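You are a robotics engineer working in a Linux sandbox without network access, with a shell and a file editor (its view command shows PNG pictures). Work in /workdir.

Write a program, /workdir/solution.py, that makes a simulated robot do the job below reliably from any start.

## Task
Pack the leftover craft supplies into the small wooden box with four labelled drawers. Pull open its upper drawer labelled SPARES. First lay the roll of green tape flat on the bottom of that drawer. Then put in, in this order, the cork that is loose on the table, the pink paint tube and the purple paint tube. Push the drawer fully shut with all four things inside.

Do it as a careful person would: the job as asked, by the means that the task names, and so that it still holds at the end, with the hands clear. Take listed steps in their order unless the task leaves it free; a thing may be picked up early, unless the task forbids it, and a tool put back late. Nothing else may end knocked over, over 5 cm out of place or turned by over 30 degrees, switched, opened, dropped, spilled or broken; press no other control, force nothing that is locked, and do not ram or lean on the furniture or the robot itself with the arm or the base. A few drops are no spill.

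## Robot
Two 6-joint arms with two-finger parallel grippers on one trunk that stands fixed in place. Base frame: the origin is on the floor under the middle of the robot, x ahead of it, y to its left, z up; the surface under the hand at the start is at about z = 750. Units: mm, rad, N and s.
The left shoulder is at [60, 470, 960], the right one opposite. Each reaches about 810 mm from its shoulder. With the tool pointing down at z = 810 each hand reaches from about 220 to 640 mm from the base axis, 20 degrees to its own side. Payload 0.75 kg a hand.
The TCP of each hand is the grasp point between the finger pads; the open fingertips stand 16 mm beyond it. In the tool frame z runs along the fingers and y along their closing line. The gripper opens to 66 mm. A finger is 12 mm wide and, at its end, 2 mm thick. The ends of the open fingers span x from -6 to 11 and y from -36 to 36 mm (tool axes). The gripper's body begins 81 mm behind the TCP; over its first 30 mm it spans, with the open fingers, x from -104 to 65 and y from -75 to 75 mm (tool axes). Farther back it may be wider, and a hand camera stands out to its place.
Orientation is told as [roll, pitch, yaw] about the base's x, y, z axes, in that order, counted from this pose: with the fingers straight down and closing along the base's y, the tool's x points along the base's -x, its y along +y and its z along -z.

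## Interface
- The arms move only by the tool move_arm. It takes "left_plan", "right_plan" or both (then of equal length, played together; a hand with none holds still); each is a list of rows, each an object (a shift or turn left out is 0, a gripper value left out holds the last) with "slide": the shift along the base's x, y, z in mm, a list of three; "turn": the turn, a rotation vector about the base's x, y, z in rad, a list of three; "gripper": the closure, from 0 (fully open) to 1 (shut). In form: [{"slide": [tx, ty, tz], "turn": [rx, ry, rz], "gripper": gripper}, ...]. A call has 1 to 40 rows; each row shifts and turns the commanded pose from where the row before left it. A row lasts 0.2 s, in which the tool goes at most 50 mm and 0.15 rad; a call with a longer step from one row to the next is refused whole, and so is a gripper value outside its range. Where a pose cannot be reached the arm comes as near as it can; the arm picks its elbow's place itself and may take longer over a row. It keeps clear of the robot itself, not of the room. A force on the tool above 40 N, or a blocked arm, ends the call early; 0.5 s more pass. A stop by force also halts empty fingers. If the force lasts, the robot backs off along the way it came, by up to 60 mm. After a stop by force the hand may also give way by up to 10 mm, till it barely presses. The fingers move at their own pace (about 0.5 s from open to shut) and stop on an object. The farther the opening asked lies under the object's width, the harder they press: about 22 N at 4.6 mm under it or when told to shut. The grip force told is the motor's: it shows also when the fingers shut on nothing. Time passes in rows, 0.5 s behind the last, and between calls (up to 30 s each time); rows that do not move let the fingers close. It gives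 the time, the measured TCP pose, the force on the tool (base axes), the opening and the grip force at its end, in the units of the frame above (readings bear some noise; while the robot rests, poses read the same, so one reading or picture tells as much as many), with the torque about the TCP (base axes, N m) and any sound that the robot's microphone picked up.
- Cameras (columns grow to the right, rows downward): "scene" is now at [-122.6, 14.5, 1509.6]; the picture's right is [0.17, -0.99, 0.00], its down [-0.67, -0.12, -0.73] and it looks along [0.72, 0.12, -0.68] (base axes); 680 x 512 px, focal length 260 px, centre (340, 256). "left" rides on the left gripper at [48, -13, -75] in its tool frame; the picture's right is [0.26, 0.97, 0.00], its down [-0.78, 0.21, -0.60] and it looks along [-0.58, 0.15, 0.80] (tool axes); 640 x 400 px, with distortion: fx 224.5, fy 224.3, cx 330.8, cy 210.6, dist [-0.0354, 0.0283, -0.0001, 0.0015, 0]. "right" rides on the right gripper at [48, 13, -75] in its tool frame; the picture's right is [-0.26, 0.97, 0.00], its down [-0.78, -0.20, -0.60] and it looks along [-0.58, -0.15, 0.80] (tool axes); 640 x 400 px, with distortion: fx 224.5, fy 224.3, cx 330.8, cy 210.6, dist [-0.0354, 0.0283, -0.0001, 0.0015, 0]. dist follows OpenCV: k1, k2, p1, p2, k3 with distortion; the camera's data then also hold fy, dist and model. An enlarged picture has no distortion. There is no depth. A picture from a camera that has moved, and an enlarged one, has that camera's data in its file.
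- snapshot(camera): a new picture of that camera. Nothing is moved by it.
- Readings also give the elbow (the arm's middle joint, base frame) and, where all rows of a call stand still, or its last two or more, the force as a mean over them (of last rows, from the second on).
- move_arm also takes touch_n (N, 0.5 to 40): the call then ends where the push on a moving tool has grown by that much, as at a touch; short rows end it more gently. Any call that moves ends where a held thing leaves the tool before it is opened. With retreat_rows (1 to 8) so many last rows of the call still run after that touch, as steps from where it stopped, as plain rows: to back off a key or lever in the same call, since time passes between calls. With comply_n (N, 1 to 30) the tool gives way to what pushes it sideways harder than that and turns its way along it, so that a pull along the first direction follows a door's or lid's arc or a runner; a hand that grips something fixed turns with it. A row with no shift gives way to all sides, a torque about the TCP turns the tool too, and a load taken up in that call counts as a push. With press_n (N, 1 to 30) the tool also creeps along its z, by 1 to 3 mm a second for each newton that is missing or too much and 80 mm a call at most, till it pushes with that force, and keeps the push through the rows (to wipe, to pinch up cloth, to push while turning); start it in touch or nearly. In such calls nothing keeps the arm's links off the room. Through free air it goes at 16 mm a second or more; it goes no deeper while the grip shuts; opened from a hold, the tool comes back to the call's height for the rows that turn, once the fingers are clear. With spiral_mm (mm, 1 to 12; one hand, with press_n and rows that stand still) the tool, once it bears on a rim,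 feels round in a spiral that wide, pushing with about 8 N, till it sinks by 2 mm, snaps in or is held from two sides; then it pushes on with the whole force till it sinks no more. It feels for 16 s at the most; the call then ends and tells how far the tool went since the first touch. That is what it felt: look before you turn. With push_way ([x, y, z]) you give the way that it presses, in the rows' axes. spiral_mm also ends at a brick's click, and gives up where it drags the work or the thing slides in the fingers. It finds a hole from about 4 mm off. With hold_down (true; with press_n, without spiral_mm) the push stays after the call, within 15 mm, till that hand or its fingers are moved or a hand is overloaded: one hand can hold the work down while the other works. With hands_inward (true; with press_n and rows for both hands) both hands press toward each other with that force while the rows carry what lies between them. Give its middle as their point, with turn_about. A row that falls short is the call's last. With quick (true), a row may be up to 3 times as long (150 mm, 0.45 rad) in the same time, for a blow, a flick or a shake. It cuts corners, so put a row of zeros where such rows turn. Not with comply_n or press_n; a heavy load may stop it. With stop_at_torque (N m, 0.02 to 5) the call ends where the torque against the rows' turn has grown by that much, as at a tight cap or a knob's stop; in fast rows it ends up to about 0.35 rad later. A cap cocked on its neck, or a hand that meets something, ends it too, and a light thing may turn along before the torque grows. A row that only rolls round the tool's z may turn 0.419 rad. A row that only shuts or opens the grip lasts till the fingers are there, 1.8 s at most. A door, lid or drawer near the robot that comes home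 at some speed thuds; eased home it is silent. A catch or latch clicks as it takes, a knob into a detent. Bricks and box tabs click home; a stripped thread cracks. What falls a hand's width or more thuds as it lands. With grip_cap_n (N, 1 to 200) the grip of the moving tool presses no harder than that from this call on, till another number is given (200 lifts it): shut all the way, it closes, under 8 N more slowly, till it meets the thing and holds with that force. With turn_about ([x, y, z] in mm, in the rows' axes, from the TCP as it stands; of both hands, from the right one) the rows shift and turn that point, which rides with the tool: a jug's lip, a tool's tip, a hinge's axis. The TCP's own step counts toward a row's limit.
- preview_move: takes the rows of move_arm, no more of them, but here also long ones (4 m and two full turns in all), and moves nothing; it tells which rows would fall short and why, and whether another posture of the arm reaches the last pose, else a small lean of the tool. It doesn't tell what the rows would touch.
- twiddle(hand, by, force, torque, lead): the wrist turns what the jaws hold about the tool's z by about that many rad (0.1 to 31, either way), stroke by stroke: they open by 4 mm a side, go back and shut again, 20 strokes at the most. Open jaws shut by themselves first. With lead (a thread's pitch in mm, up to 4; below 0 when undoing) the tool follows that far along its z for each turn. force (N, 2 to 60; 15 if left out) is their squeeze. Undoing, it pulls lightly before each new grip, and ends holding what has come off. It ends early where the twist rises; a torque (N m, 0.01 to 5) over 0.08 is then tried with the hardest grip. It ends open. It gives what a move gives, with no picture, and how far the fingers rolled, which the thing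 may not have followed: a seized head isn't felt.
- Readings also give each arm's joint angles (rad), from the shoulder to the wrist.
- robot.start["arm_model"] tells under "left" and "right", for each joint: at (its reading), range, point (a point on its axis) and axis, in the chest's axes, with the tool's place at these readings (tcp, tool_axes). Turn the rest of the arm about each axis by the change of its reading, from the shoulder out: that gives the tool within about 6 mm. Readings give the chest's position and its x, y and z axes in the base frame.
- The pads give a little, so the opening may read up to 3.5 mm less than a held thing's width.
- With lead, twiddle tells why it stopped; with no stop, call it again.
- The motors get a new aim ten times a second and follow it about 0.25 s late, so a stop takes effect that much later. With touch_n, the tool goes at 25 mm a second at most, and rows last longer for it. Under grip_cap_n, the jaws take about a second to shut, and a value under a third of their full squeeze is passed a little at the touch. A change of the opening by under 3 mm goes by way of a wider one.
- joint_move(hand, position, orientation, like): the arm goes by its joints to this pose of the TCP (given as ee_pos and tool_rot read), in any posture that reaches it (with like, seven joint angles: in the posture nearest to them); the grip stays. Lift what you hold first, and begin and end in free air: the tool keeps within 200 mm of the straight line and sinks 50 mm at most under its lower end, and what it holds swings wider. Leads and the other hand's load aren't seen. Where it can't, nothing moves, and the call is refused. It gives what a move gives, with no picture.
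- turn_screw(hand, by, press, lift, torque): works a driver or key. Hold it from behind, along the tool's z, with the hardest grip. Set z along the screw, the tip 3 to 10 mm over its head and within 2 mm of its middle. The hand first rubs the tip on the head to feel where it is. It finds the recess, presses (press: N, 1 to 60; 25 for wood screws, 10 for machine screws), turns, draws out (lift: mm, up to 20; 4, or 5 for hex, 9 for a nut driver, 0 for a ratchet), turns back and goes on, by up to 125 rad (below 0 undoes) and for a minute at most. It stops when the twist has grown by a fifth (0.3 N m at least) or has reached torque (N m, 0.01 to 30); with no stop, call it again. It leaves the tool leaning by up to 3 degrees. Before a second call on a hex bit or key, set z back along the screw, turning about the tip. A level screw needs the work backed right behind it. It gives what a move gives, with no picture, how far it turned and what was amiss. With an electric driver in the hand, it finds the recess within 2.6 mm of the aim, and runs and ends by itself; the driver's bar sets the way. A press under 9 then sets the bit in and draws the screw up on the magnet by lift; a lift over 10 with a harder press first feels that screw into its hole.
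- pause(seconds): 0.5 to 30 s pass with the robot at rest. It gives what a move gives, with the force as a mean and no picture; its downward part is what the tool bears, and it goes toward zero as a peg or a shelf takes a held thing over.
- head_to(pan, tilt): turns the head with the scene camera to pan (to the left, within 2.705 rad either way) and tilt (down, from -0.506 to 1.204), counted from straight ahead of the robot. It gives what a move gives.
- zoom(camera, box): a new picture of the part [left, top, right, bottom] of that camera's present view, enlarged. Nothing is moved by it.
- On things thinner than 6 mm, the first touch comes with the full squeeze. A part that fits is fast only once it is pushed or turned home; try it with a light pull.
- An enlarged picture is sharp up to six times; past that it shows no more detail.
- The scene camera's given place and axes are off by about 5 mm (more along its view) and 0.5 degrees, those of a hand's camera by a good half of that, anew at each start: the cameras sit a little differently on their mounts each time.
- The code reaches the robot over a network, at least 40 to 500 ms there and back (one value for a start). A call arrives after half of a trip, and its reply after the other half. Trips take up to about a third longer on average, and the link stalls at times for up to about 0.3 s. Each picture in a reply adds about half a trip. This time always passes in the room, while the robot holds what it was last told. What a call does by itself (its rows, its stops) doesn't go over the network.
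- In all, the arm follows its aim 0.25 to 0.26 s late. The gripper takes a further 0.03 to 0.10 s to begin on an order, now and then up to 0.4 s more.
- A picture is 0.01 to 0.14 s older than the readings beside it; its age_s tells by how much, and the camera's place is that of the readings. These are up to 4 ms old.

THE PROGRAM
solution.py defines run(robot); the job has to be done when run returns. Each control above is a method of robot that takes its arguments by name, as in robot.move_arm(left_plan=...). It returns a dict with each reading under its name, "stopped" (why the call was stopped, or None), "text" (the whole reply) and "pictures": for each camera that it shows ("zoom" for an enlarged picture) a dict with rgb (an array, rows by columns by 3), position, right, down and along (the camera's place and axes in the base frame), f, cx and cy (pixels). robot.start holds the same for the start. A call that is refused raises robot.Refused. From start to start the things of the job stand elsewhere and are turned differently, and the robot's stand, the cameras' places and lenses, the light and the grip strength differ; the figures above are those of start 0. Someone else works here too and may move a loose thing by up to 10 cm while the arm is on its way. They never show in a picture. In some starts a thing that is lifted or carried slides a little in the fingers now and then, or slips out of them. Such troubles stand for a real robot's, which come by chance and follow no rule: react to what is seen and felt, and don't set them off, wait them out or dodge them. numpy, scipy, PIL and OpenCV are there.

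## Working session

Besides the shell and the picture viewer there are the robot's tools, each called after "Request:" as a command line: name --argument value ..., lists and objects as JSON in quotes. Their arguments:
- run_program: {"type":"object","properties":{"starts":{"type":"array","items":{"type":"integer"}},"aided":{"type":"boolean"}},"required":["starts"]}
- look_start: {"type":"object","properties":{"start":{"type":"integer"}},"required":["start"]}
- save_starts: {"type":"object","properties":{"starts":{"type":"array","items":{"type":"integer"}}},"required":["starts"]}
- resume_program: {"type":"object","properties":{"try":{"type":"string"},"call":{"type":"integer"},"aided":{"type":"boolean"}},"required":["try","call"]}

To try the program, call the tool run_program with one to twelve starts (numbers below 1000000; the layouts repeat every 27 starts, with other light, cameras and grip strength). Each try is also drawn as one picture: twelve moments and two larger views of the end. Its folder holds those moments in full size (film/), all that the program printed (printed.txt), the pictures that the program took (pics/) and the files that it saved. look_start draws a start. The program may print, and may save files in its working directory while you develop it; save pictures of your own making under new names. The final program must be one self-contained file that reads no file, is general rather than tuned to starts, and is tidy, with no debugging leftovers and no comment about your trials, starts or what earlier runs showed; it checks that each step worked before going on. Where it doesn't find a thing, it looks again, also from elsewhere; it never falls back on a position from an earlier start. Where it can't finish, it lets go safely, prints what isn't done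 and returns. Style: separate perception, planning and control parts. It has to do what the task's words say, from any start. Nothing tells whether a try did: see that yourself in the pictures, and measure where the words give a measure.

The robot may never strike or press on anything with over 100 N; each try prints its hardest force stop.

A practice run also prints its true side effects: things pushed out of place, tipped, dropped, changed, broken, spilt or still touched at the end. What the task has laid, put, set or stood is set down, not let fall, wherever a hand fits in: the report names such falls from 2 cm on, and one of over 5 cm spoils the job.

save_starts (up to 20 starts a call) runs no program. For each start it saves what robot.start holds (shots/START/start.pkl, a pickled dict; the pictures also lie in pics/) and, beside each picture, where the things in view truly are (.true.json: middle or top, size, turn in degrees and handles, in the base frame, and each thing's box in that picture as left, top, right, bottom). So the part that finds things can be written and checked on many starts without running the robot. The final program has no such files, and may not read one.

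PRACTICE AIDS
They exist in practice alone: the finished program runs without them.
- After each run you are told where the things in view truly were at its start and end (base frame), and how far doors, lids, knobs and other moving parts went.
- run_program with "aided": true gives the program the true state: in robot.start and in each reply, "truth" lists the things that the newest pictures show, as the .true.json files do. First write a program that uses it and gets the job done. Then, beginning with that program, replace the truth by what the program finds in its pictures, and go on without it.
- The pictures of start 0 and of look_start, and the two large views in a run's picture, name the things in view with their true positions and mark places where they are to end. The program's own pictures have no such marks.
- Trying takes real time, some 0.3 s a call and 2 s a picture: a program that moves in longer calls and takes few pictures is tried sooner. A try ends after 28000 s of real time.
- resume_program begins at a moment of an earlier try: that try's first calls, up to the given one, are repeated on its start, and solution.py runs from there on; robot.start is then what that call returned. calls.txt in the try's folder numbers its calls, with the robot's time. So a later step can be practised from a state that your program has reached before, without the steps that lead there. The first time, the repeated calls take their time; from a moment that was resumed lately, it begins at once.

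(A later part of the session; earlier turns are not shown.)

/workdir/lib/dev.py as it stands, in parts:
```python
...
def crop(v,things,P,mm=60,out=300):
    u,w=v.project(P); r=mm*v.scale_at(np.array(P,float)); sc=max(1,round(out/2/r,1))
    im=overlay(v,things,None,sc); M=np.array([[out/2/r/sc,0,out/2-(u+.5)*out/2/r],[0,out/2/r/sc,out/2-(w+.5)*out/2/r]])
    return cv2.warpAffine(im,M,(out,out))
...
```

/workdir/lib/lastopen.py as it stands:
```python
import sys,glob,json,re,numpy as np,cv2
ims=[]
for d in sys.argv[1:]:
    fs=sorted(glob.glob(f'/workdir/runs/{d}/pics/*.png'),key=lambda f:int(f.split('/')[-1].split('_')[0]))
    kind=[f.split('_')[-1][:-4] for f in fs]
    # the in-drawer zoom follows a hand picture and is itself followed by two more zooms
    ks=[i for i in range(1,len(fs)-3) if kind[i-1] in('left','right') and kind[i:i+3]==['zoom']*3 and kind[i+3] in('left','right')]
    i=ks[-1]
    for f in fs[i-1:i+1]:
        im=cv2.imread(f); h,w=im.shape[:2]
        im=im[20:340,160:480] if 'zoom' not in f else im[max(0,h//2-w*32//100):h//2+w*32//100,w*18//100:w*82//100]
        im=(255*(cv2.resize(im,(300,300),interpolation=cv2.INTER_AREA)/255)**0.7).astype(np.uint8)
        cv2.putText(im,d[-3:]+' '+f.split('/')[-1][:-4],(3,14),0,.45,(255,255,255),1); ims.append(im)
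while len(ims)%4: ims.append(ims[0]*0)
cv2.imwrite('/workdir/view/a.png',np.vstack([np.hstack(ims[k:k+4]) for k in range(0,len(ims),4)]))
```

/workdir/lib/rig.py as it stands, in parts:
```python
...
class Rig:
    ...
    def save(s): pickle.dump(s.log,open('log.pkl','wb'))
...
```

View /workdir/view/a.png

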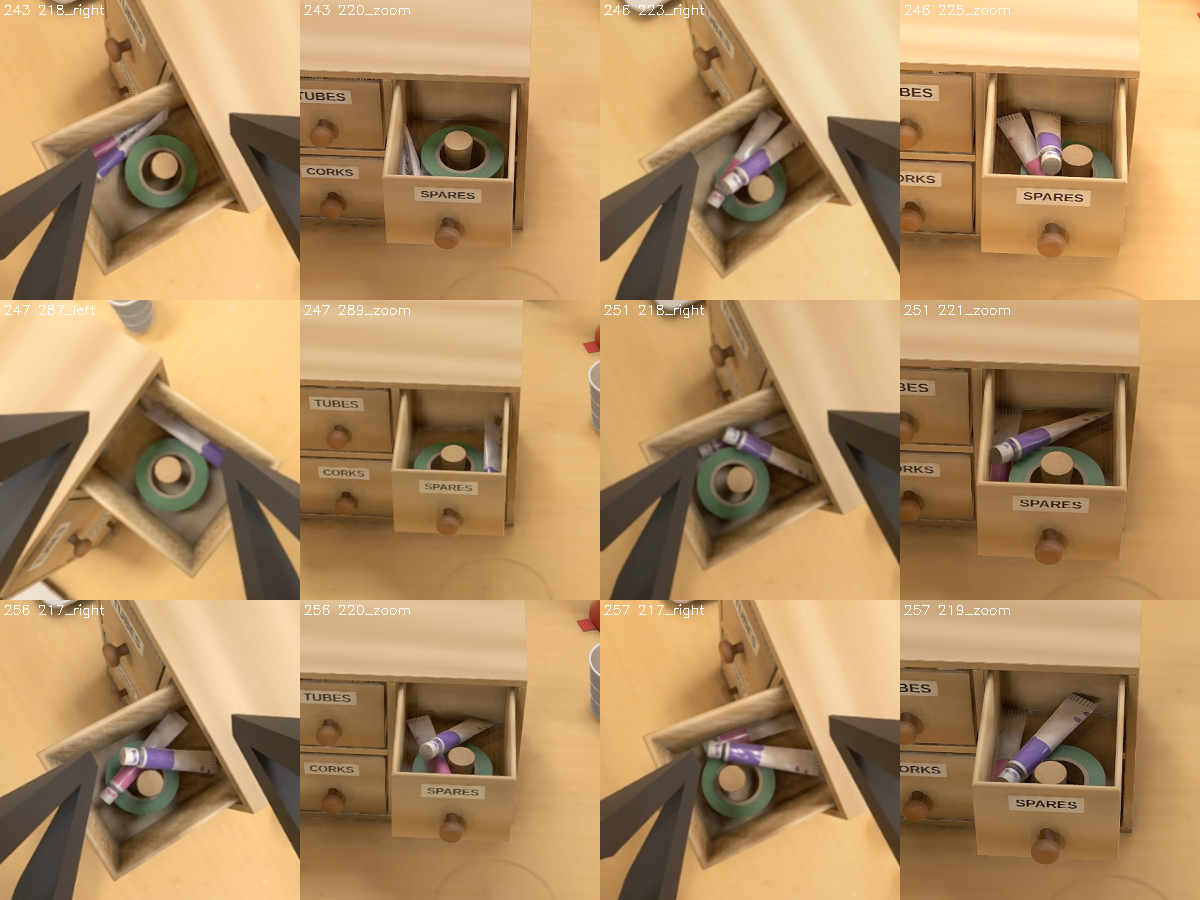

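```bash
cd /workdir; ls runs/030_start247/pics/*.png | sed 's#.*/##; s#.png##' | sort -n | tail -42 | tr '\n' ' '
```

```text
165_zoom 169_right 172_right 180_right 187_zoom 188_zoom 189_zoom 190_zoom 195_left 198_left 205_left 206_zoom 223_left 225_zoom 226_zoom 227_zoom 228_zoom 229_zoom 233_right 236_right 243_right 251_zoom 252_zoom 253_zoom 254_zoom 258_left 262_left 269_left 271_left 273_zoom 287_left 289_zoom 290_zoom 291_zoom 294_left 299_left 301_left 304_left 306_left 308_left 313_zoom 314_zoom 
```

```bash
cd /workdir; python3 - <<'E'
from PIL import Image
W=Image.new('RGB',(1600,400))
for k,(n,b) in enumerate((('223_left',(220,80,460,320)),('225_zoom',(190,100,490,400)),('287_left',(220,80,460,320)),('289_zoom',(190,100,490,400)))):
    W.paste(Image.open(f'runs/030_start247/pics/{n}.png').convert('RGB').crop(b).resize((400,400),Image.LANCZOS),(400*k,0))
W.point(lambda v:int(255*(v/255)**0.7)).save('view/a.png')
E
```

```text
(no output)
```

View /workdir/view/a.png

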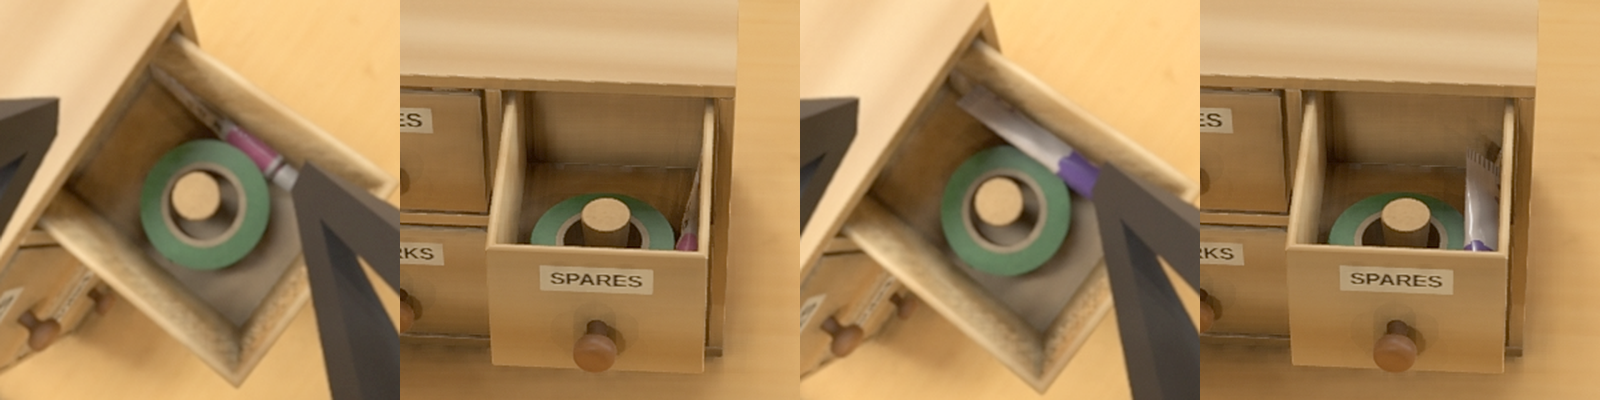

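Request:
run_program --starts '[258,259,260,261,262,263,264,266,269,275,279,282]'

```text
start 258: the program ran to its end; ended at 359 s after 206 calls; force stops 0; side effects: none; picture: runs/031_start258/film.png
truly, at the start (base frame, mm): spares drawer middle [594.0, -1.0, 867.0], slid to 0.0 (shut 0.0, open 95.0); insulating tape middle [288.0, 217.0, 759.0], turned -61.0 degrees; bottle cork middle [490.0, 179.0, 766.0], turned -50.0 degrees; pink paint tube middle [484.0, -149.0, 754.0], turned -90.0 degrees; purple paint tube middle [453.0, -240.0, 755.0], turned -90.0 degrees; tubes drawer middle [594.0, 101.0, 867.0], slid to 0.0 (shut 0.0, open 95.0); pink paint tube cap middle [440.0, -149.0, 757.0], turned -90.0 degrees; purple paint tube cap middle [409.0, -240.0, 758.0], turned -90.0 degrees; kitchen scale tare button middle [522.0, 270.0, 769.0], slid to -0.0 (shut 0.0, open 2.0); mini drawer chest middle [600.0, 50.0, 835.0], turned -90.0 degrees; corks drawer middle [594.0, 101.0, 785.0], slid to 0.0 (shut 0.0, open 95.0)
truly, at the end (base frame, mm): spares drawer middle [595.0, 0.0, 867.0], slid to 0.0 (shut 0.0, open 95.0); insulating tape middle [581.0, -5.0, 854.0], turned 60.0 degrees; mini spares top [596.0, 0.0, 844.0], turned -90.0 degrees; bottle cork middle [585.0, -11.0, 861.0], turned 32.0 degrees; pink paint tube middle [596.0, 18.0, 867.0], turned -73.0 degrees; purple paint tube middle [612.0, 1.0, 868.0], turned -97.0 degrees; yellow sand jar lid middle [545.0, -325.0, 755.0], turned -90.0 degrees
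truly, parts that move: spares drawer slides from 0 (shut) to 95 (open) mm: 0 at the start, 0 to 92.8 on the way, 0 at the end; tubes drawer slides from 0 (shut) to 95 (open) mm: 0 at the start, 0 to 0 on the way, 0 at the end; kitchen scale tare button slides from 0 (shut) to 2 (open) mm: -0 at the start, -0 to -0 on the way, -0 at the end; corks drawer slides from 0 (shut) to 95 (open) mm: 0 at the start, 0 to 0 on the way, 0 at the end; sticks drawer slides from 0 (shut) to 95 (open) mm: 0 at the start, 0 to 0.1 on the way, 0.1 at the end; dial turns from 0 (shut) to 355 (open) degrees: 0 at the start, 0 to 0 on the way, 0 at the end; banding wheel plate turns from 0 (shut) to 360 (open) degrees: -0 at the start, -0 to -0 on the way, -0 at the end
Done: all four things are in the drawer, and it is shut.

start 259: the program ran to its end; ended at 364 s after 207 calls; force stops 0; side effects: none; picture: runs/031_start259/film.png
truly, at the start (base frame, mm): spares drawer middle [594.0, -1.0, 867.0], slid to 0.0 (shut 0.0, open 95.0); insulating tape middle [303.0, 221.0, 759.0], turned 95.0 degrees; bottle cork middle [382.0, 310.0, 766.0], turned 102.0 degrees; pink paint tube middle [484.0, -149.0, 754.0], turned -90.0 degrees; purple paint tube middle [453.0, -240.0, 755.0], turned -90.0 degrees; pink paint tube cap middle [440.0, -149.0, 757.0], turned -90.0 degrees; purple paint tube cap middle [409.0, -240.0, 758.0], turned -90.0 degrees; tubes drawer middle [594.0, 101.0, 867.0], slid to 0.0 (shut 0.0, open 95.0); kitchen scale tare button middle [522.0, 270.0, 769.0], slid to -0.0 (shut 0.0, open 2.0); mini drawer chest middle [600.0, 50.0, 835.0], turned -90.0 degrees; sticks drawer middle [594.0, -1.0, 785.0], slid to 0.0 (shut 0.0, open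 95.0)
truly, at the end (base frame, mm): spares drawer middle [595.0, 0.0, 867.0], slid to 0.1 (shut 0.0, open 95.0); insulating tape middle [590.0, 2.0, 854.0], turned -22.0 degrees; bottle cork middle [595.0, 1.0, 860.0], turned 3.0 degrees; pink paint tube middle [607.0, 37.0, 865.0], turned -11.0 degrees; purple paint tube middle [607.0, 22.0, 869.0], turned -84.0 degrees; yellow sand jar lid middle [545.0, -325.0, 755.0], turned -90.0 degrees
truly, parts that move: spares drawer slides from 0 (shut) to 95 (open) mm: 0 at the start, 0 to 95 on the way, 0.1 at the end; tubes drawer slides from 0 (shut) to 95 (open) mm: 0 at the start, 0 to 0 on the way, 0 at the end; kitchen scale tare button slides from 0 (shut) to 2 (open) mm: -0 at the start, -0 to -0 on the way, -0 at the end; sticks drawer slides from 0 (shut) to 95 (open) mm: 0 at the start, 0 to 0 on the way, 0 at the end; corks drawer slides from 0 (shut) to 95 (open) mm: 0 at the start, 0 to 0 on the way, 0 at the end; dial turns from 0 (shut) to 355 (open) degrees: 0 at the start, 0 to 0 on the way, 0 at the end
Done: all four things are in the drawer, and it is shut.

start 260: the program ran to its end; ended at 429 s after 222 calls; force stops 0; side effects: none; picture: runs/031_start260/film.png
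truly, at the start (base frame, mm): spares drawer middle [594.0, -1.0, 867.0], slid to 0.0 (shut 0.0, open 95.0); insulating tape middle [262.0, 295.0, 759.0], turned 166.0 degrees; bottle cork middle [460.0, 95.0, 766.0], turned 68.0 degrees; pink paint tube middle [484.0, -149.0, 754.0], turned -90.0 degrees; purple paint tube middle [453.0, -240.0, 755.0], turned -90.0 degrees; tubes drawer middle [594.0, 101.0, 867.0], slid to 0.0 (shut 0.0, open 95.0); pink paint tube cap middle [440.0, -149.0, 757.0], turned -90.0 degrees; purple paint tube cap middle [409.0, -240.0, 758.0], turned -90.0 degrees; kitchen scale tare button middle [522.0, 270.0, 769.0], slid to -0.0 (shut 0.0, open 2.0); mini drawer chest middle [600.0, 50.0, 835.0], turned -90.0 degrees; corks drawer middle [594.0, 101.0, 785.0], slid to 0.0 (shut 0.0, open 95.0)
truly, at the end (base frame, mm): spares drawer middle [596.0, -1.0, 867.0], slid to -0.0 (shut 0.0, open 95.0); insulating tape middle [581.0, -5.0, 854.0], turned -94.0 degrees; bottle cork middle [582.0, -6.0, 861.0], turned -45.0 degrees; pink paint tube middle [609.0, 32.0, 848.0], turned -91.0 degrees; purple paint tube middle [609.0, 1.0, 869.0], turned -104.0 degrees; yellow sand jar lid middle [545.0, -325.0, 755.0], turned -90.0 degrees; yellow sand jar middle [625.0, -385.0, 789.0], turned -98.0 degrees
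truly, parts that move: spares drawer slides from 0 (shut) to 95 (open) mm: 0 at the start, 0 to 93.6 on the way, -0 at the end; tubes drawer slides from 0 (shut) to 95 (open) mm: 0 at the start, 0 to 0.2 on the way, 0.2 at the end; kitchen scale tare button slides from 0 (shut) to 2 (open) mm: -0 at the start, -0 to -0 on the way, -0 at the end; corks drawer slides from 0 (shut) to 95 (open) mm: 0 at the start, 0 to 0.1 on the way, 0.1 at the end; sticks drawer slides from 0 (shut) to 95 (open) mm: 0 at the start, 0 to 0 on the way, 0 at the end; dial turns from 0 (shut) to 355 (open) degrees: 0 at the start, 0 to 0 on the way, 0 at the end
Done: all four things are in the drawer, and it is shut.

start 261: the program ran to its end; ended at 339 s after 205 calls; force stops 0; side effects: none; picture: runs/031_start261/film.png
truly, at the start (base frame, mm): spares drawer middle [594.0, -1.0, 867.0], slid to 0.0 (shut 0.0, open 95.0); insulating tape middle [414.0, 205.0, 759.0], turned 99.0 degrees; bottle cork middle [319.0, 160.0, 766.0], turned 73.0 degrees; pink paint tube middle [484.0, -149.0, 754.0], turned -90.0 degrees; purple paint tube middle [453.0, -240.0, 755.0], turned -90.0 degrees; pink paint tube cap middle [440.0, -149.0, 757.0], turned -90.0 degrees; purple paint tube cap middle [409.0, -240.0, 758.0], turned -90.0 degrees; tubes drawer middle [594.0, 101.0, 867.0], slid to 0.0 (shut 0.0, open 95.0); mini drawer chest middle [600.0, 50.0, 835.0], turned -90.0 degrees; kitchen scale tare button middle [522.0, 270.0, 769.0], slid to -0.0 (shut 0.0, open 2.0); corks drawer middle [594.0, 101.0, 785.0], slid to 0.0 (shut 0.0, open 95.0)
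truly, at the end (base frame, mm): spares drawer middle [596.0, 2.0, 867.0], slid to -0.0 (shut 0.0, open 95.0); insulating tape middle [588.0, -6.0, 854.0], turned 86.0 degrees; bottle cork middle [590.0, -5.0, 860.0], turned -11.0 degrees; pink paint tube middle [601.0, 20.0, 867.0], turned -76.0 degrees; purple paint tube middle [619.0, 0.0, 868.0], turned -117.0 degrees; yellow sand jar lid middle [545.0, -325.0, 755.0], turned -90.0 degrees
truly, parts that move: spares drawer slides from 0 (shut) to 95 (open) mm: 0 at the start, 0 to 93.4 on the way, -0 at the end; tubes drawer slides from 0 (shut) to 95 (open) mm: 0 at the start, 0 to 0 on the way, 0 at the end; kitchen scale tare button slides from 0 (shut) to 2 (open) mm: -0 at the start, -0 to -0 on the way, -0 at the end; corks drawer slides from 0 (shut) to 95 (open) mm: 0 at the start, 0 to 0 on the way, 0 at the end; sticks drawer slides from 0 (shut) to 95 (open) mm: 0 at the start, 0 to 0 on the way, 0 at the end; dial turns from 0 (shut) to 355 (open) degrees: 0 at the start, 0 to 0 on the way, 0 at the end
Done: all four things are in the drawer, and it is shut.

start 262: the program ran to its end; ended at 575 s after 259 calls; force stops 0; side effects: none; picture: runs/031_start262/film.png
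truly, at the start (base frame, mm): spares drawer middle [594.0, 49.0, 867.0], slid to 0.0 (shut 0.0, open 95.0); insulating tape middle [281.0, 313.0, 759.0], turned -58.0 degrees; bottle cork middle [418.0, 349.0, 766.0], turned 27.0 degrees; pink paint tube middle [484.0, -99.0, 754.0], turned -90.0 degrees; purple paint tube middle [454.0, -190.0, 755.0], turned -90.0 degrees; pink paint tube cap middle [440.0, -99.0, 757.0], turned -90.0 degrees; purple paint tube cap middle [409.0, -190.0, 758.0], turned -90.0 degrees; tubes drawer middle [594.0, 151.0, 867.0], slid to 0.0 (shut 0.0, open 95.0); mini drawer chest middle [600.0, 100.0, 835.0], turned -90.0 degrees; kitchen scale tare button middle [522.0, 320.0, 769.0], slid to -0.0 (shut 0.0, open 2.0); corks drawer middle [594.0, 151.0, 785.0], slid to 0.0 (shut 0.0, open 95.0)
truly, at the end (base frame, mm): spares drawer middle [596.0, 47.0, 867.0], slid to -0.0 (shut 0.0, open 95.0); insulating tape middle [575.0, 46.0, 854.0], turned -57.0 degrees; bottle cork middle [571.0, 46.0, 861.0], turned 96.0 degrees; purple paint tube middle [600.0, 48.0, 869.0], turned -49.0 degrees; kitchen scale tare button middle [522.0, 320.0, 769.0], slid to -0.0 (shut 0.0, open 2.0)
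truly, parts that move: spares drawer slides from 0 (shut) to 95 (open) mm: 0 at the start, 0 to 95 on the way, -0 at the end; tubes drawer slides from 0 (shut) to 95 (open) mm: 0 at the start, 0 to 0.2 on the way, 0.2 at the end; kitchen scale tare button slides from 0 (shut) to 2 (open) mm: -0 at the start, -0 to -0 on the way, -0 at the end; corks drawer slides from 0 (shut) to 95 (open) mm: 0 at the start, 0 to 0.4 on the way, 0.4 at the end; sticks drawer slides from 0 (shut) to 95 (open) mm: 0 at the start, 0 to 0 on the way, 0 at the end; dial turns from 0 (shut) to 355 (open) degrees: 0 at the start, 0 to 0 on the way, 0 at the end
Done: all four things are in the drawer, and it is shut.

start 263: the program ran to its end; ended at 398 s after 240 calls; force stops 0; side effects: none; picture: runs/031_start263/film.png
truly, at the start (base frame, mm): spares drawer middle [594.0, -1.0, 867.0], slid to 0.0 (shut 0.0, open 95.0); insulating tape middle [256.0, 243.0, 759.0], turned -171.0 degrees; bottle cork middle [438.0, 240.0, 766.0], turned -25.0 degrees; pink paint tube middle [484.0, -149.0, 754.0], turned -90.0 degrees; purple paint tube middle [454.0, -240.0, 755.0], turned -90.0 degrees; tubes drawer middle [594.0, 101.0, 867.0], slid to 0.0 (shut 0.0, open 95.0); pink paint tube cap middle [440.0, -149.0, 757.0], turned -90.0 degrees; purple paint tube cap middle [409.0, -240.0, 758.0], turned -90.0 degrees; mini drawer chest middle [600.0, 50.0, 835.0], turned -90.0 degrees; kitchen scale tare button middle [522.0, 271.0, 769.0], slid to -0.0 (shut 0.0, open 2.0); corks drawer middle [594.0, 101.0, 785.0], slid to 0.0 (shut 0.0, open 95.0)
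truly, at the end (base frame, mm): spares drawer middle [595.0, 0.0, 867.0], slid to -0.0 (shut 0.0, open 95.0); insulating tape middle [574.0, 4.0, 854.0], turned 89.0 degrees; bottle cork middle [575.0, -3.0, 860.0], turned -20.0 degrees; pink paint tube middle [598.0, 23.0, 867.0], turned -80.0 degrees; purple paint tube middle [615.0, -7.0, 864.0], turned -122.0 degrees; yellow sand jar lid middle [545.0, -325.0, 755.0], turned -90.0 degrees; yellow sand jar middle [625.0, -385.0, 789.0], turned -98.0 degrees
truly, parts that move: spares drawer slides from 0 (shut) to 95 (open) mm: 0 at the start, 0 to 93.4 on the way, -0 at the end; tubes drawer slides from 0 (shut) to 95 (open) mm: 0 at the start, 0 to 0 on the way, 0 at the end; kitchen scale tare button slides from 0 (shut) to 2 (open) mm: -0 at the start, -0 to -0 on the way, -0 at the end; corks drawer slides from 0 (shut) to 95 (open) mm: 0 at the start, 0 to 0.1 on the way, 0 at the end; sticks drawer slides from 0 (shut) to 95 (open) mm: 0 at the start, 0 to 0 on the way, 0 at the end; dial turns from 0 (shut) to 355 (open) degrees: 0 at the start, 0 to 0 on the way, 0 at the end
Looking again: the hand is held back
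Done: all four things are in the drawer, and it is shut.

start 264: the program ran to its end; ended at 463 s after 259 calls; force stops 0; side effects: none; picture: runs/031_start264/film.png
truly, at the start (base frame, mm): spares drawer middle [594.0, 49.0, 867.0], slid to 0.0 (shut 0.0, open 95.0); insulating tape middle [319.0, 227.0, 759.0], turned -70.0 degrees; bottle cork middle [438.0, 374.0, 766.0], turned 125.0 degrees; pink paint tube middle [484.0, -99.0, 754.0], turned -90.0 degrees; purple paint tube middle [454.0, -190.0, 755.0], turned -90.0 degrees; tubes drawer middle [594.0, 151.0, 867.0], slid to 0.0 (shut 0.0, open 95.0); purple paint tube cap middle [409.0, -190.0, 758.0], turned -90.0 degrees; pink paint tube cap middle [440.0, -99.0, 757.0], turned -90.0 degrees; mini drawer chest middle [600.0, 100.0, 835.0], turned -90.0 degrees; kitchen scale tare button middle [522.0, 320.0, 769.0], slid to -0.0 (shut 0.0, open 2.0); corks drawer middle [594.0, 151.0, 785.0], slid to 0.0 (shut 0.0, open 95.0); sticks drawer middle [594.0, 49.0, 785.0], slid to 0.0 (shut 0.0, open 95.0)
truly, at the end (base frame, mm): spares drawer middle [595.0, 49.0, 867.0], slid to -0.0 (shut 0.0, open 95.0); insulating tape middle [575.0, 46.0, 854.0], turned -94.0 degrees; bottle cork middle [576.0, 48.0, 860.0], turned 1.0 degrees; kitchen scale tare button middle [522.0, 320.0, 769.0], slid to -0.0 (shut 0.0, open 2.0)
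truly, parts that move: spares drawer slides from 0 (shut) to 95 (open) mm: 0 at the start, 0 to 95 on the way, -0 at the end; tubes drawer slides from 0 (shut) to 95 (open) mm: 0 at the start, 0 to 0.1 on the way, 0.1 at the end; kitchen scale tare button slides from 0 (shut) to 2 (open) mm: -0 at the start, -0 to -0 on the way, -0 at the end; corks drawer slides from 0 (shut) to 95 (open) mm: 0 at the start, 0 to 0.2 on the way, 0.2 at the end; sticks drawer slides from 0 (shut) to 95 (open) mm: 0 at the start, 0 to 0 on the way, 0 at the end; dial turns from 0 (shut) to 355 (open) degrees: 0 at the start, 0 to 0 on the way, 0 at the end; small-tools drawer slides from 0 (shut) to 320 (open) mm: 0 at the start, 0 to 0 on the way, 0 at the end
Done: all four things are in the drawer, and it is shut.

start 266: the program ran to its end; ended at 519 s after 258 calls; force stops 0; side effects: none; picture: runs/031_start266/film.png
truly, at the start (base frame, mm): spares drawer middle [644.0, 49.0, 867.0], slid to 0.0 (shut 0.0, open 95.0); insulating tape middle [317.0, 260.0, 759.0], turned 172.0 degrees; bottle cork middle [396.0, 234.0, 766.0], turned 126.0 degrees; pink paint tube middle [534.0, -99.0, 754.0], turned -90.0 degrees; purple paint tube middle [504.0, -190.0, 755.0], turned -90.0 degrees; pink paint tube cap middle [490.0, -99.0, 757.0], turned -90.0 degrees; purple paint tube cap middle [459.0, -190.0, 758.0], turned -90.0 degrees; tubes drawer middle [644.0, 151.0, 867.0], slid to 0.0 (shut 0.0, open 95.0)
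truly, at the end (base frame, mm): spares drawer middle [645.0, 49.0, 867.0], slid to -0.0 (shut 0.0, open 95.0); insulating tape middle [636.0, 51.0, 854.0], turned 158.0 degrees; bottle cork middle [639.0, 47.0, 860.0], turned 109.0 degrees; pink paint tube middle [662.0, 17.0, 861.0], turned -95.0 degrees
truly, parts that move: spares drawer slides from 0 (shut) to 95 (open) mm: 0 at the start, 0 to 95 on the way, -0 at the end; tubes drawer slides from 0 (shut) to 95 (open) mm: 0 at the start, 0 to 0 on the way, 0 at the end; small-tools drawer slides from 0 (shut) to 320 (open) mm: 0 at the start, 0 to 0 on the way, 0 at the end; kitchen scale tare button slides from 0 (shut) to 2 (open) mm: -0 at the start, -0 to -0 on the way, -0 at the end; corks drawer slides from 0 (shut) to 95 (open) mm: 0 at the start, 0 to 0 on the way, 0 at the end; sticks drawer slides from 0 (shut) to 95 (open) mm: 0 at the start, 0 to 0 on the way, 0 at the end; dial turns from 0 (shut) to 355 (open) degrees: 0 at the start, 0 to 0 on the way, 0 at the end; paper drawer slides from 0 (shut) to 320 (open) mm: 0 at the start, 0 to 0 on the way, 0 at the end
Done: all four things are in the drawer, and it is shut.

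start 269: the program ran to its end; ended at 381 s after 211 calls; force stops 0; side effects: none; picture: runs/031_start269/film.png
truly, at the start (base frame, mm): spares drawer middle [594.0, -51.0, 867.0], slid to 0.0 (shut 0.0, open 95.0); insulating tape middle [382.0, 179.0, 759.0], turned -23.0 degrees; bottle cork middle [482.0, 129.0, 766.0], turned 38.0 degrees; pink paint tube middle [484.0, -199.0, 754.0], turned -90.0 degrees; purple paint tube middle [453.0, -290.0, 755.0], turned -90.0 degrees; pink paint tube cap middle [440.0, -199.0, 757.0], turned -90.0 degrees; purple paint tube cap middle [409.0, -290.0, 758.0], turned -90.0 degrees; tubes drawer middle [594.0, 51.0, 867.0], slid to 0.0 (shut 0.0, open 95.0); mini drawer chest middle [600.0, 0.0, 835.0], turned -90.0 degrees; kitchen scale tare button middle [522.0, 220.0, 769.0], slid to -0.0 (shut 0.0, open 2.0); corks drawer middle [594.0, 51.0, 785.0], slid to 0.0 (shut 0.0, open 95.0)
truly, at the end (base frame, mm): spares drawer middle [594.0, -50.0, 867.0], slid to -0.0 (shut 0.0, open 95.0); insulating tape middle [589.0, -57.0, 854.0], turned -138.0 degrees; mini spares top [595.0, -50.0, 844.0], turned -90.0 degrees; bottle cork middle [595.0, -61.0, 861.0], turned 41.0 degrees; pink paint tube middle [605.0, -35.0, 867.0], turned -83.0 degrees; purple paint tube middle [608.0, -17.0, 853.0], turned -93.0 degrees; yellow sand jar lid middle [545.0, -375.0, 755.0], turned -90.0 degrees; yellow sand jar middle [625.0, -435.0, 789.0], turned -98.0 degrees
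truly, parts that move: spares drawer slides from 0 (shut) to 95 (open) mm: 0 at the start, 0 to 94.3 on the way, -0 at the end; tubes drawer slides from 0 (shut) to 95 (open) mm: 0 at the start, 0 to 0 on the way, 0 at the end; kitchen scale tare button slides from 0 (shut) to 2 (open) mm: -0 at the start, -0 to -0 on the way, -0 at the end; corks drawer slides from 0 (shut) to 95 (open) mm: 0 at the start, 0 to 0 on the way, 0 at the end; sticks drawer slides from 0 (shut) to 95 (open) mm: 0 at the start, 0 to 0.1 on the way, 0.1 at the end; dial turns from 0 (shut) to 355 (open) degrees: 0 at the start, 0 to 0 on the way, 0 at the end; banding wheel plate turns from 0 (shut) to 360 (open) degrees: -0 at the start, -0 to -0 on the way, -0 at the end
Done: all four things are in the drawer, and it is shut.

start 275: the program ran to its end; ended at 347 s after 206 calls; force stops 0; side effects: none; picture: runs/031_start275/film.png
truly, at the start (base frame, mm): spares drawer middle [594.0, -51.0, 867.0], slid to 0.0 (shut 0.0, open 95.0); insulating tape middle [379.0, 108.0, 759.0], turned -3.0 degrees; bottle cork middle [438.0, 162.0, 766.0], turned 61.0 degrees; pink paint tube middle [484.0, -199.0, 754.0], turned -90.0 degrees; purple paint tube middle [453.0, -290.0, 755.0], turned -90.0 degrees; tubes drawer middle [594.0, 51.0, 867.0], slid to 0.0 (shut 0.0, open 95.0); pink paint tube cap middle [440.0, -199.0, 757.0], turned -90.0 degrees; kitchen scale tare button middle [522.0, 220.0, 769.0], slid to -0.0 (shut 0.0, open 2.0); purple paint tube cap middle [409.0, -290.0, 758.0], turned -90.0 degrees; mini drawer chest middle [600.0, 0.0, 835.0], turned -90.0 degrees
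truly, at the end (base frame, mm): spares drawer middle [595.0, -49.0, 867.0], slid to -0.0 (shut 0.0, open 95.0); insulating tape middle [589.0, -58.0, 854.0], turned -28.0 degrees; bottle cork middle [594.0, -61.0, 860.0], turned -10.0 degrees; pink paint tube middle [607.0, -29.0, 867.0], turned -77.0 degrees; purple paint tube middle [613.0, -47.0, 872.0], turned -125.0 degrees; yellow sand jar lid middle [545.0, -375.0, 755.0], turned -90.0 degrees; yellow sand jar middle [625.0, -435.0, 789.0], turned -98.0 degrees
truly, parts that move: spares drawer slides from 0 (shut) to 95 (open) mm: 0 at the start, 0 to 95 on the way, -0 at the end; tubes drawer slides from 0 (shut) to 95 (open) mm: 0 at the start, 0 to 0.1 on the way, 0.1 at the end; kitchen scale tare button slides from 0 (shut) to 2 (open) mm: -0 at the start, -0 to -0 on the way, -0 at the end; corks drawer slides from 0 (shut) to 95 (open) mm: 0 at the start, 0 to 0 on the way, 0 at the end; sticks drawer slides from 0 (shut) to 95 (open) mm: 0 at the start, 0 to 0 on the way, 0 at the end; dial turns from 0 (shut) to 355 (open) degrees: 0 at the start, 0 to 0 on the way, 0 at the end
Done: all four things are in the drawer, and it is shut.

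start 279: the program ran to its end; ended at 527 s after 254 calls; force stops 0; side effects: none; picture: runs/031_start279/film.png
truly, at the start (base frame, mm): spares drawer middle [594.0, -51.0, 867.0], slid to 0.0 (shut 0.0, open 95.0); insulating tape middle [262.0, 180.0, 759.0], turned 89.0 degrees; bottle cork middle [457.0, 219.0, 766.0], turned -84.0 degrees; pink paint tube middle [484.0, -199.0, 754.0], turned -90.0 degrees; purple paint tube middle [454.0, -290.0, 755.0], turned -90.0 degrees; pink paint tube cap middle [440.0, -199.0, 757.0], turned -90.0 degrees; purple paint tube cap middle [409.0, -290.0, 758.0], turned -90.0 degrees; tubes drawer middle [594.0, 51.0, 867.0], slid to 0.0 (shut 0.0, open 95.0); mini drawer chest middle [600.0, 0.0, 835.0], turned -90.0 degrees; sticks drawer middle [594.0, -51.0, 785.0], slid to 0.0 (shut 0.0, open 95.0); kitchen scale tare button middle [522.0, 221.0, 769.0], slid to -0.0 (shut 0.0, open 2.0); corks drawer middle [594.0, 51.0, 785.0], slid to 0.0 (shut 0.0, open 95.0)
truly, at the end (base frame, mm): spares drawer middle [594.0, -51.0, 867.0], slid to 0.0 (shut 0.0, open 95.0); insulating tape middle [573.0, -46.0, 854.0], turned -123.0 degrees; bottle cork middle [572.0, -40.0, 862.0], turned 131.0 degrees; pink paint tube middle [609.0, -59.0, 867.0], turned -97.0 degrees; yellow sand jar lid middle [545.0, -375.0, 755.0], turned -90.0 degrees
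truly, parts that move: spares drawer slides from 0 (shut) to 95 (open) mm: 0 at the start, 0 to 91.2 on the way, 0 at the end; tubes drawer slides from 0 (shut) to 95 (open) mm: 0 at the start, 0 to 0 on the way, 0 at the end; sticks drawer slides from 0 (shut) to 95 (open) mm: 0 at the start, 0 to 0 on the way, 0 at the end; kitchen scale tare button slides from 0 (shut) to 2 (open) mm: -0 at the start, -0 to -0 on the way, -0 at the end; corks drawer slides from 0 (shut) to 95 (open) mm: 0 at the start, 0 to 0.1 on the way, 0.1 at the end; dial turns from 0 (shut) to 355 (open) degrees: 0 at the start, 0 to 0 on the way, 0 at the end
Done: all four things are in the drawer, and it is shut.

start 282: the program ran to its end; ended at 437 s after 216 calls; force stops 0; side effects: none; picture: runs/031_start282/film.png
truly, at the start (base frame, mm): spares drawer middle [594.0, -51.0, 867.0], slid to 0.0 (shut 0.0, open 95.0); insulating tape middle [346.0, 140.0, 759.0], turned 162.0 degrees; bottle cork middle [361.0, 238.0, 766.0], turned -3.0 degrees; pink paint tube middle [484.0, -199.0, 754.0], turned -90.0 degrees; purple paint tube middle [453.0, -290.0, 755.0], turned -90.0 degrees; tubes drawer middle [594.0, 51.0, 867.0], slid to 0.0 (shut 0.0, open 95.0); pink paint tube cap middle [440.0, -199.0, 757.0], turned -90.0 degrees; purple paint tube cap middle [409.0, -290.0, 758.0], turned -90.0 degrees; mini drawer chest middle [600.0, 0.0, 835.0], turned -90.0 degrees; kitchen scale tare button middle [522.0, 220.0, 769.0], slid to -0.0 (shut 0.0, open 2.0); corks drawer middle [594.0, 51.0, 785.0], slid to 0.0 (shut 0.0, open 95.0)
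truly, at the end (base frame, mm): spares drawer middle [595.0, -49.0, 867.0], slid to -0.0 (shut 0.0, open 95.0); insulating tape middle [598.0, -53.0, 854.0], turned -144.0 degrees; mini spares top [596.0, -49.0, 844.0], turned -91.0 degrees; bottle cork middle [603.0, -58.0, 861.0], turned 26.0 degrees; pink paint tube middle [604.0, -30.0, 867.0], turned -75.0 degrees; purple paint tube middle [599.0, -43.0, 872.0], turned 115.0 degrees; yellow sand jar lid middle [545.0, -375.0, 755.0], turned -90.0 degrees; yellow sand jar middle [625.0, -435.0, 789.0], turned -98.0 degrees
truly, parts that move: spares drawer slides from 0 (shut) to 95 (open) mm: 0 at the start, 0 to 95 on the way, -0 at the end; tubes drawer slides from 0 (shut) to 95 (open) mm: 0 at the start, 0 to 0.1 on the way, 0.1 at the end; kitchen scale tare button slides from 0 (shut) to 2 (open) mm: -0 at the start, -0 to -0 on the way, -0 at the end; corks drawer slides from 0 (shut) to 95 (open) mm: 0 at the start, 0 to 0 on the way, 0 at the end; sticks drawer slides from 0 (shut) to 95 (open) mm: 0 at the start, 0 to 0.1 on the way, 0 at the end; dial turns from 0 (shut) to 355 (open) degrees: 0 at the start, 0 to 0 on the way, 0 at the end
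Done: all four things are in the drawer, and it is shut.
```

```bash
cd /workdir; python3 lib/lastopen.py 031_start262 031_start264 031_start266 031_start279; md5sum solution.py final_v2.py runs/030_start243/solution.py runs/031_start282/solution.py
```

```text
97e246b2935e8147f57e76a26e08d890  solution.py
97e246b2935e8147f57e76a26e08d890  final_v2.py
97e246b2935e8147f57e76a26e08d890  runs/030_start243/solution.py
97e246b2935e8147f57e76a26e08d890  runs/031_start282/solution.py
```

View /workdir/view/a.png

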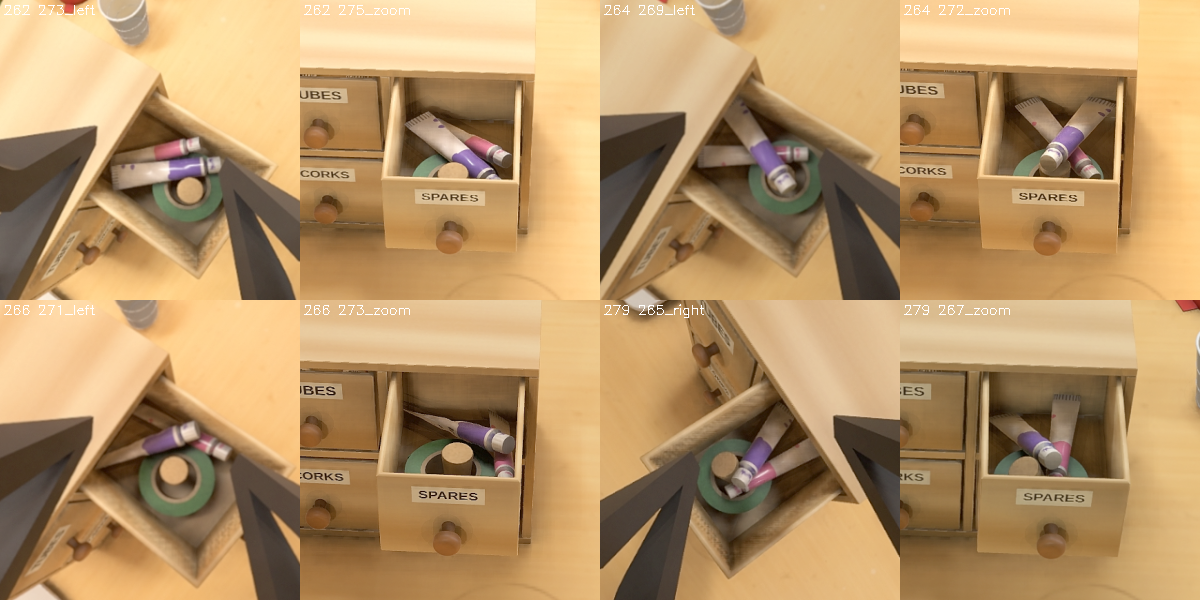

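View /workdir/runs/031_start263/film.png

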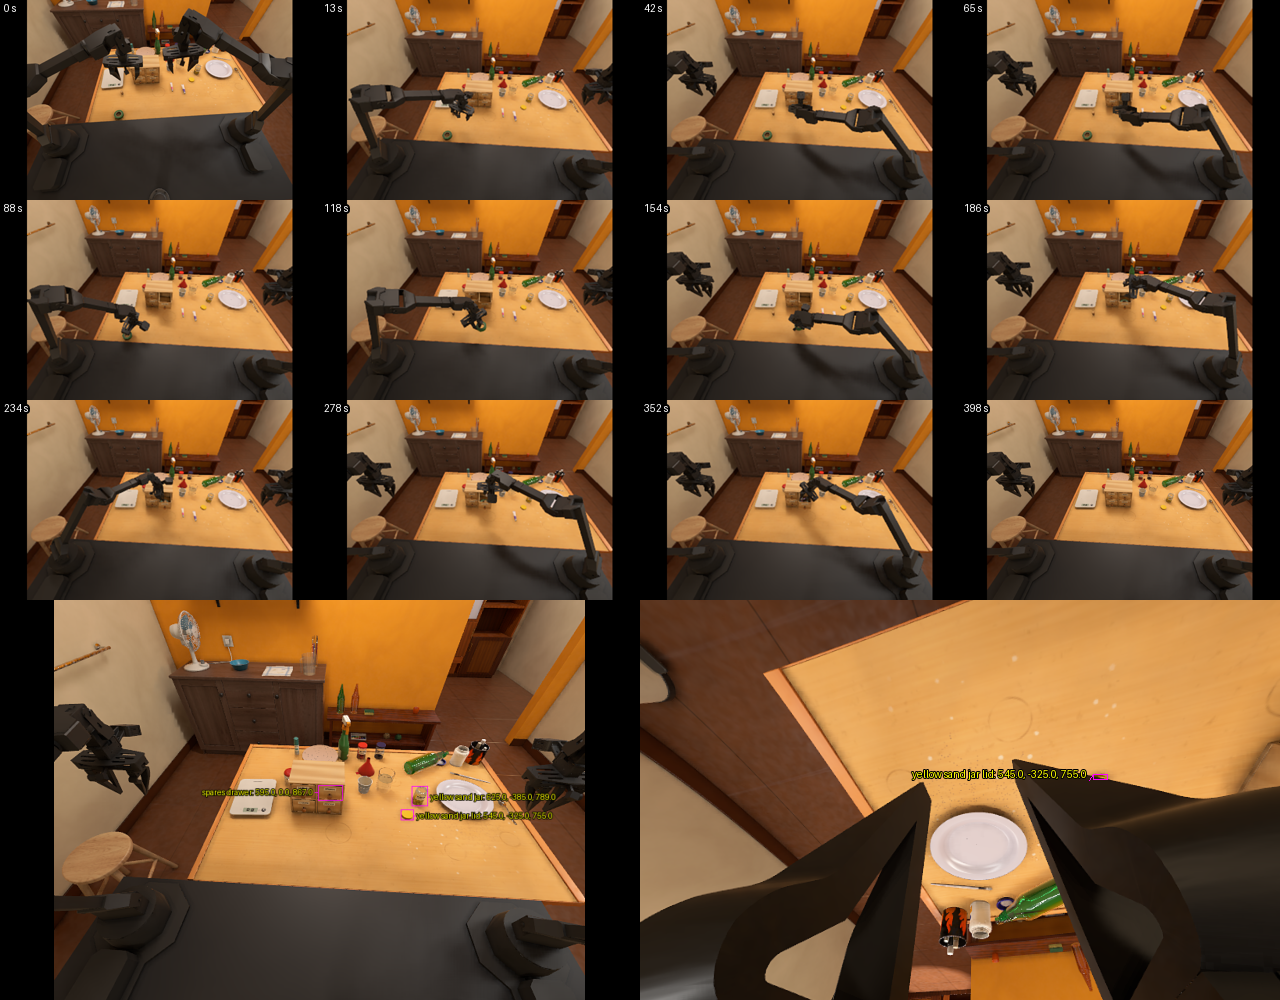

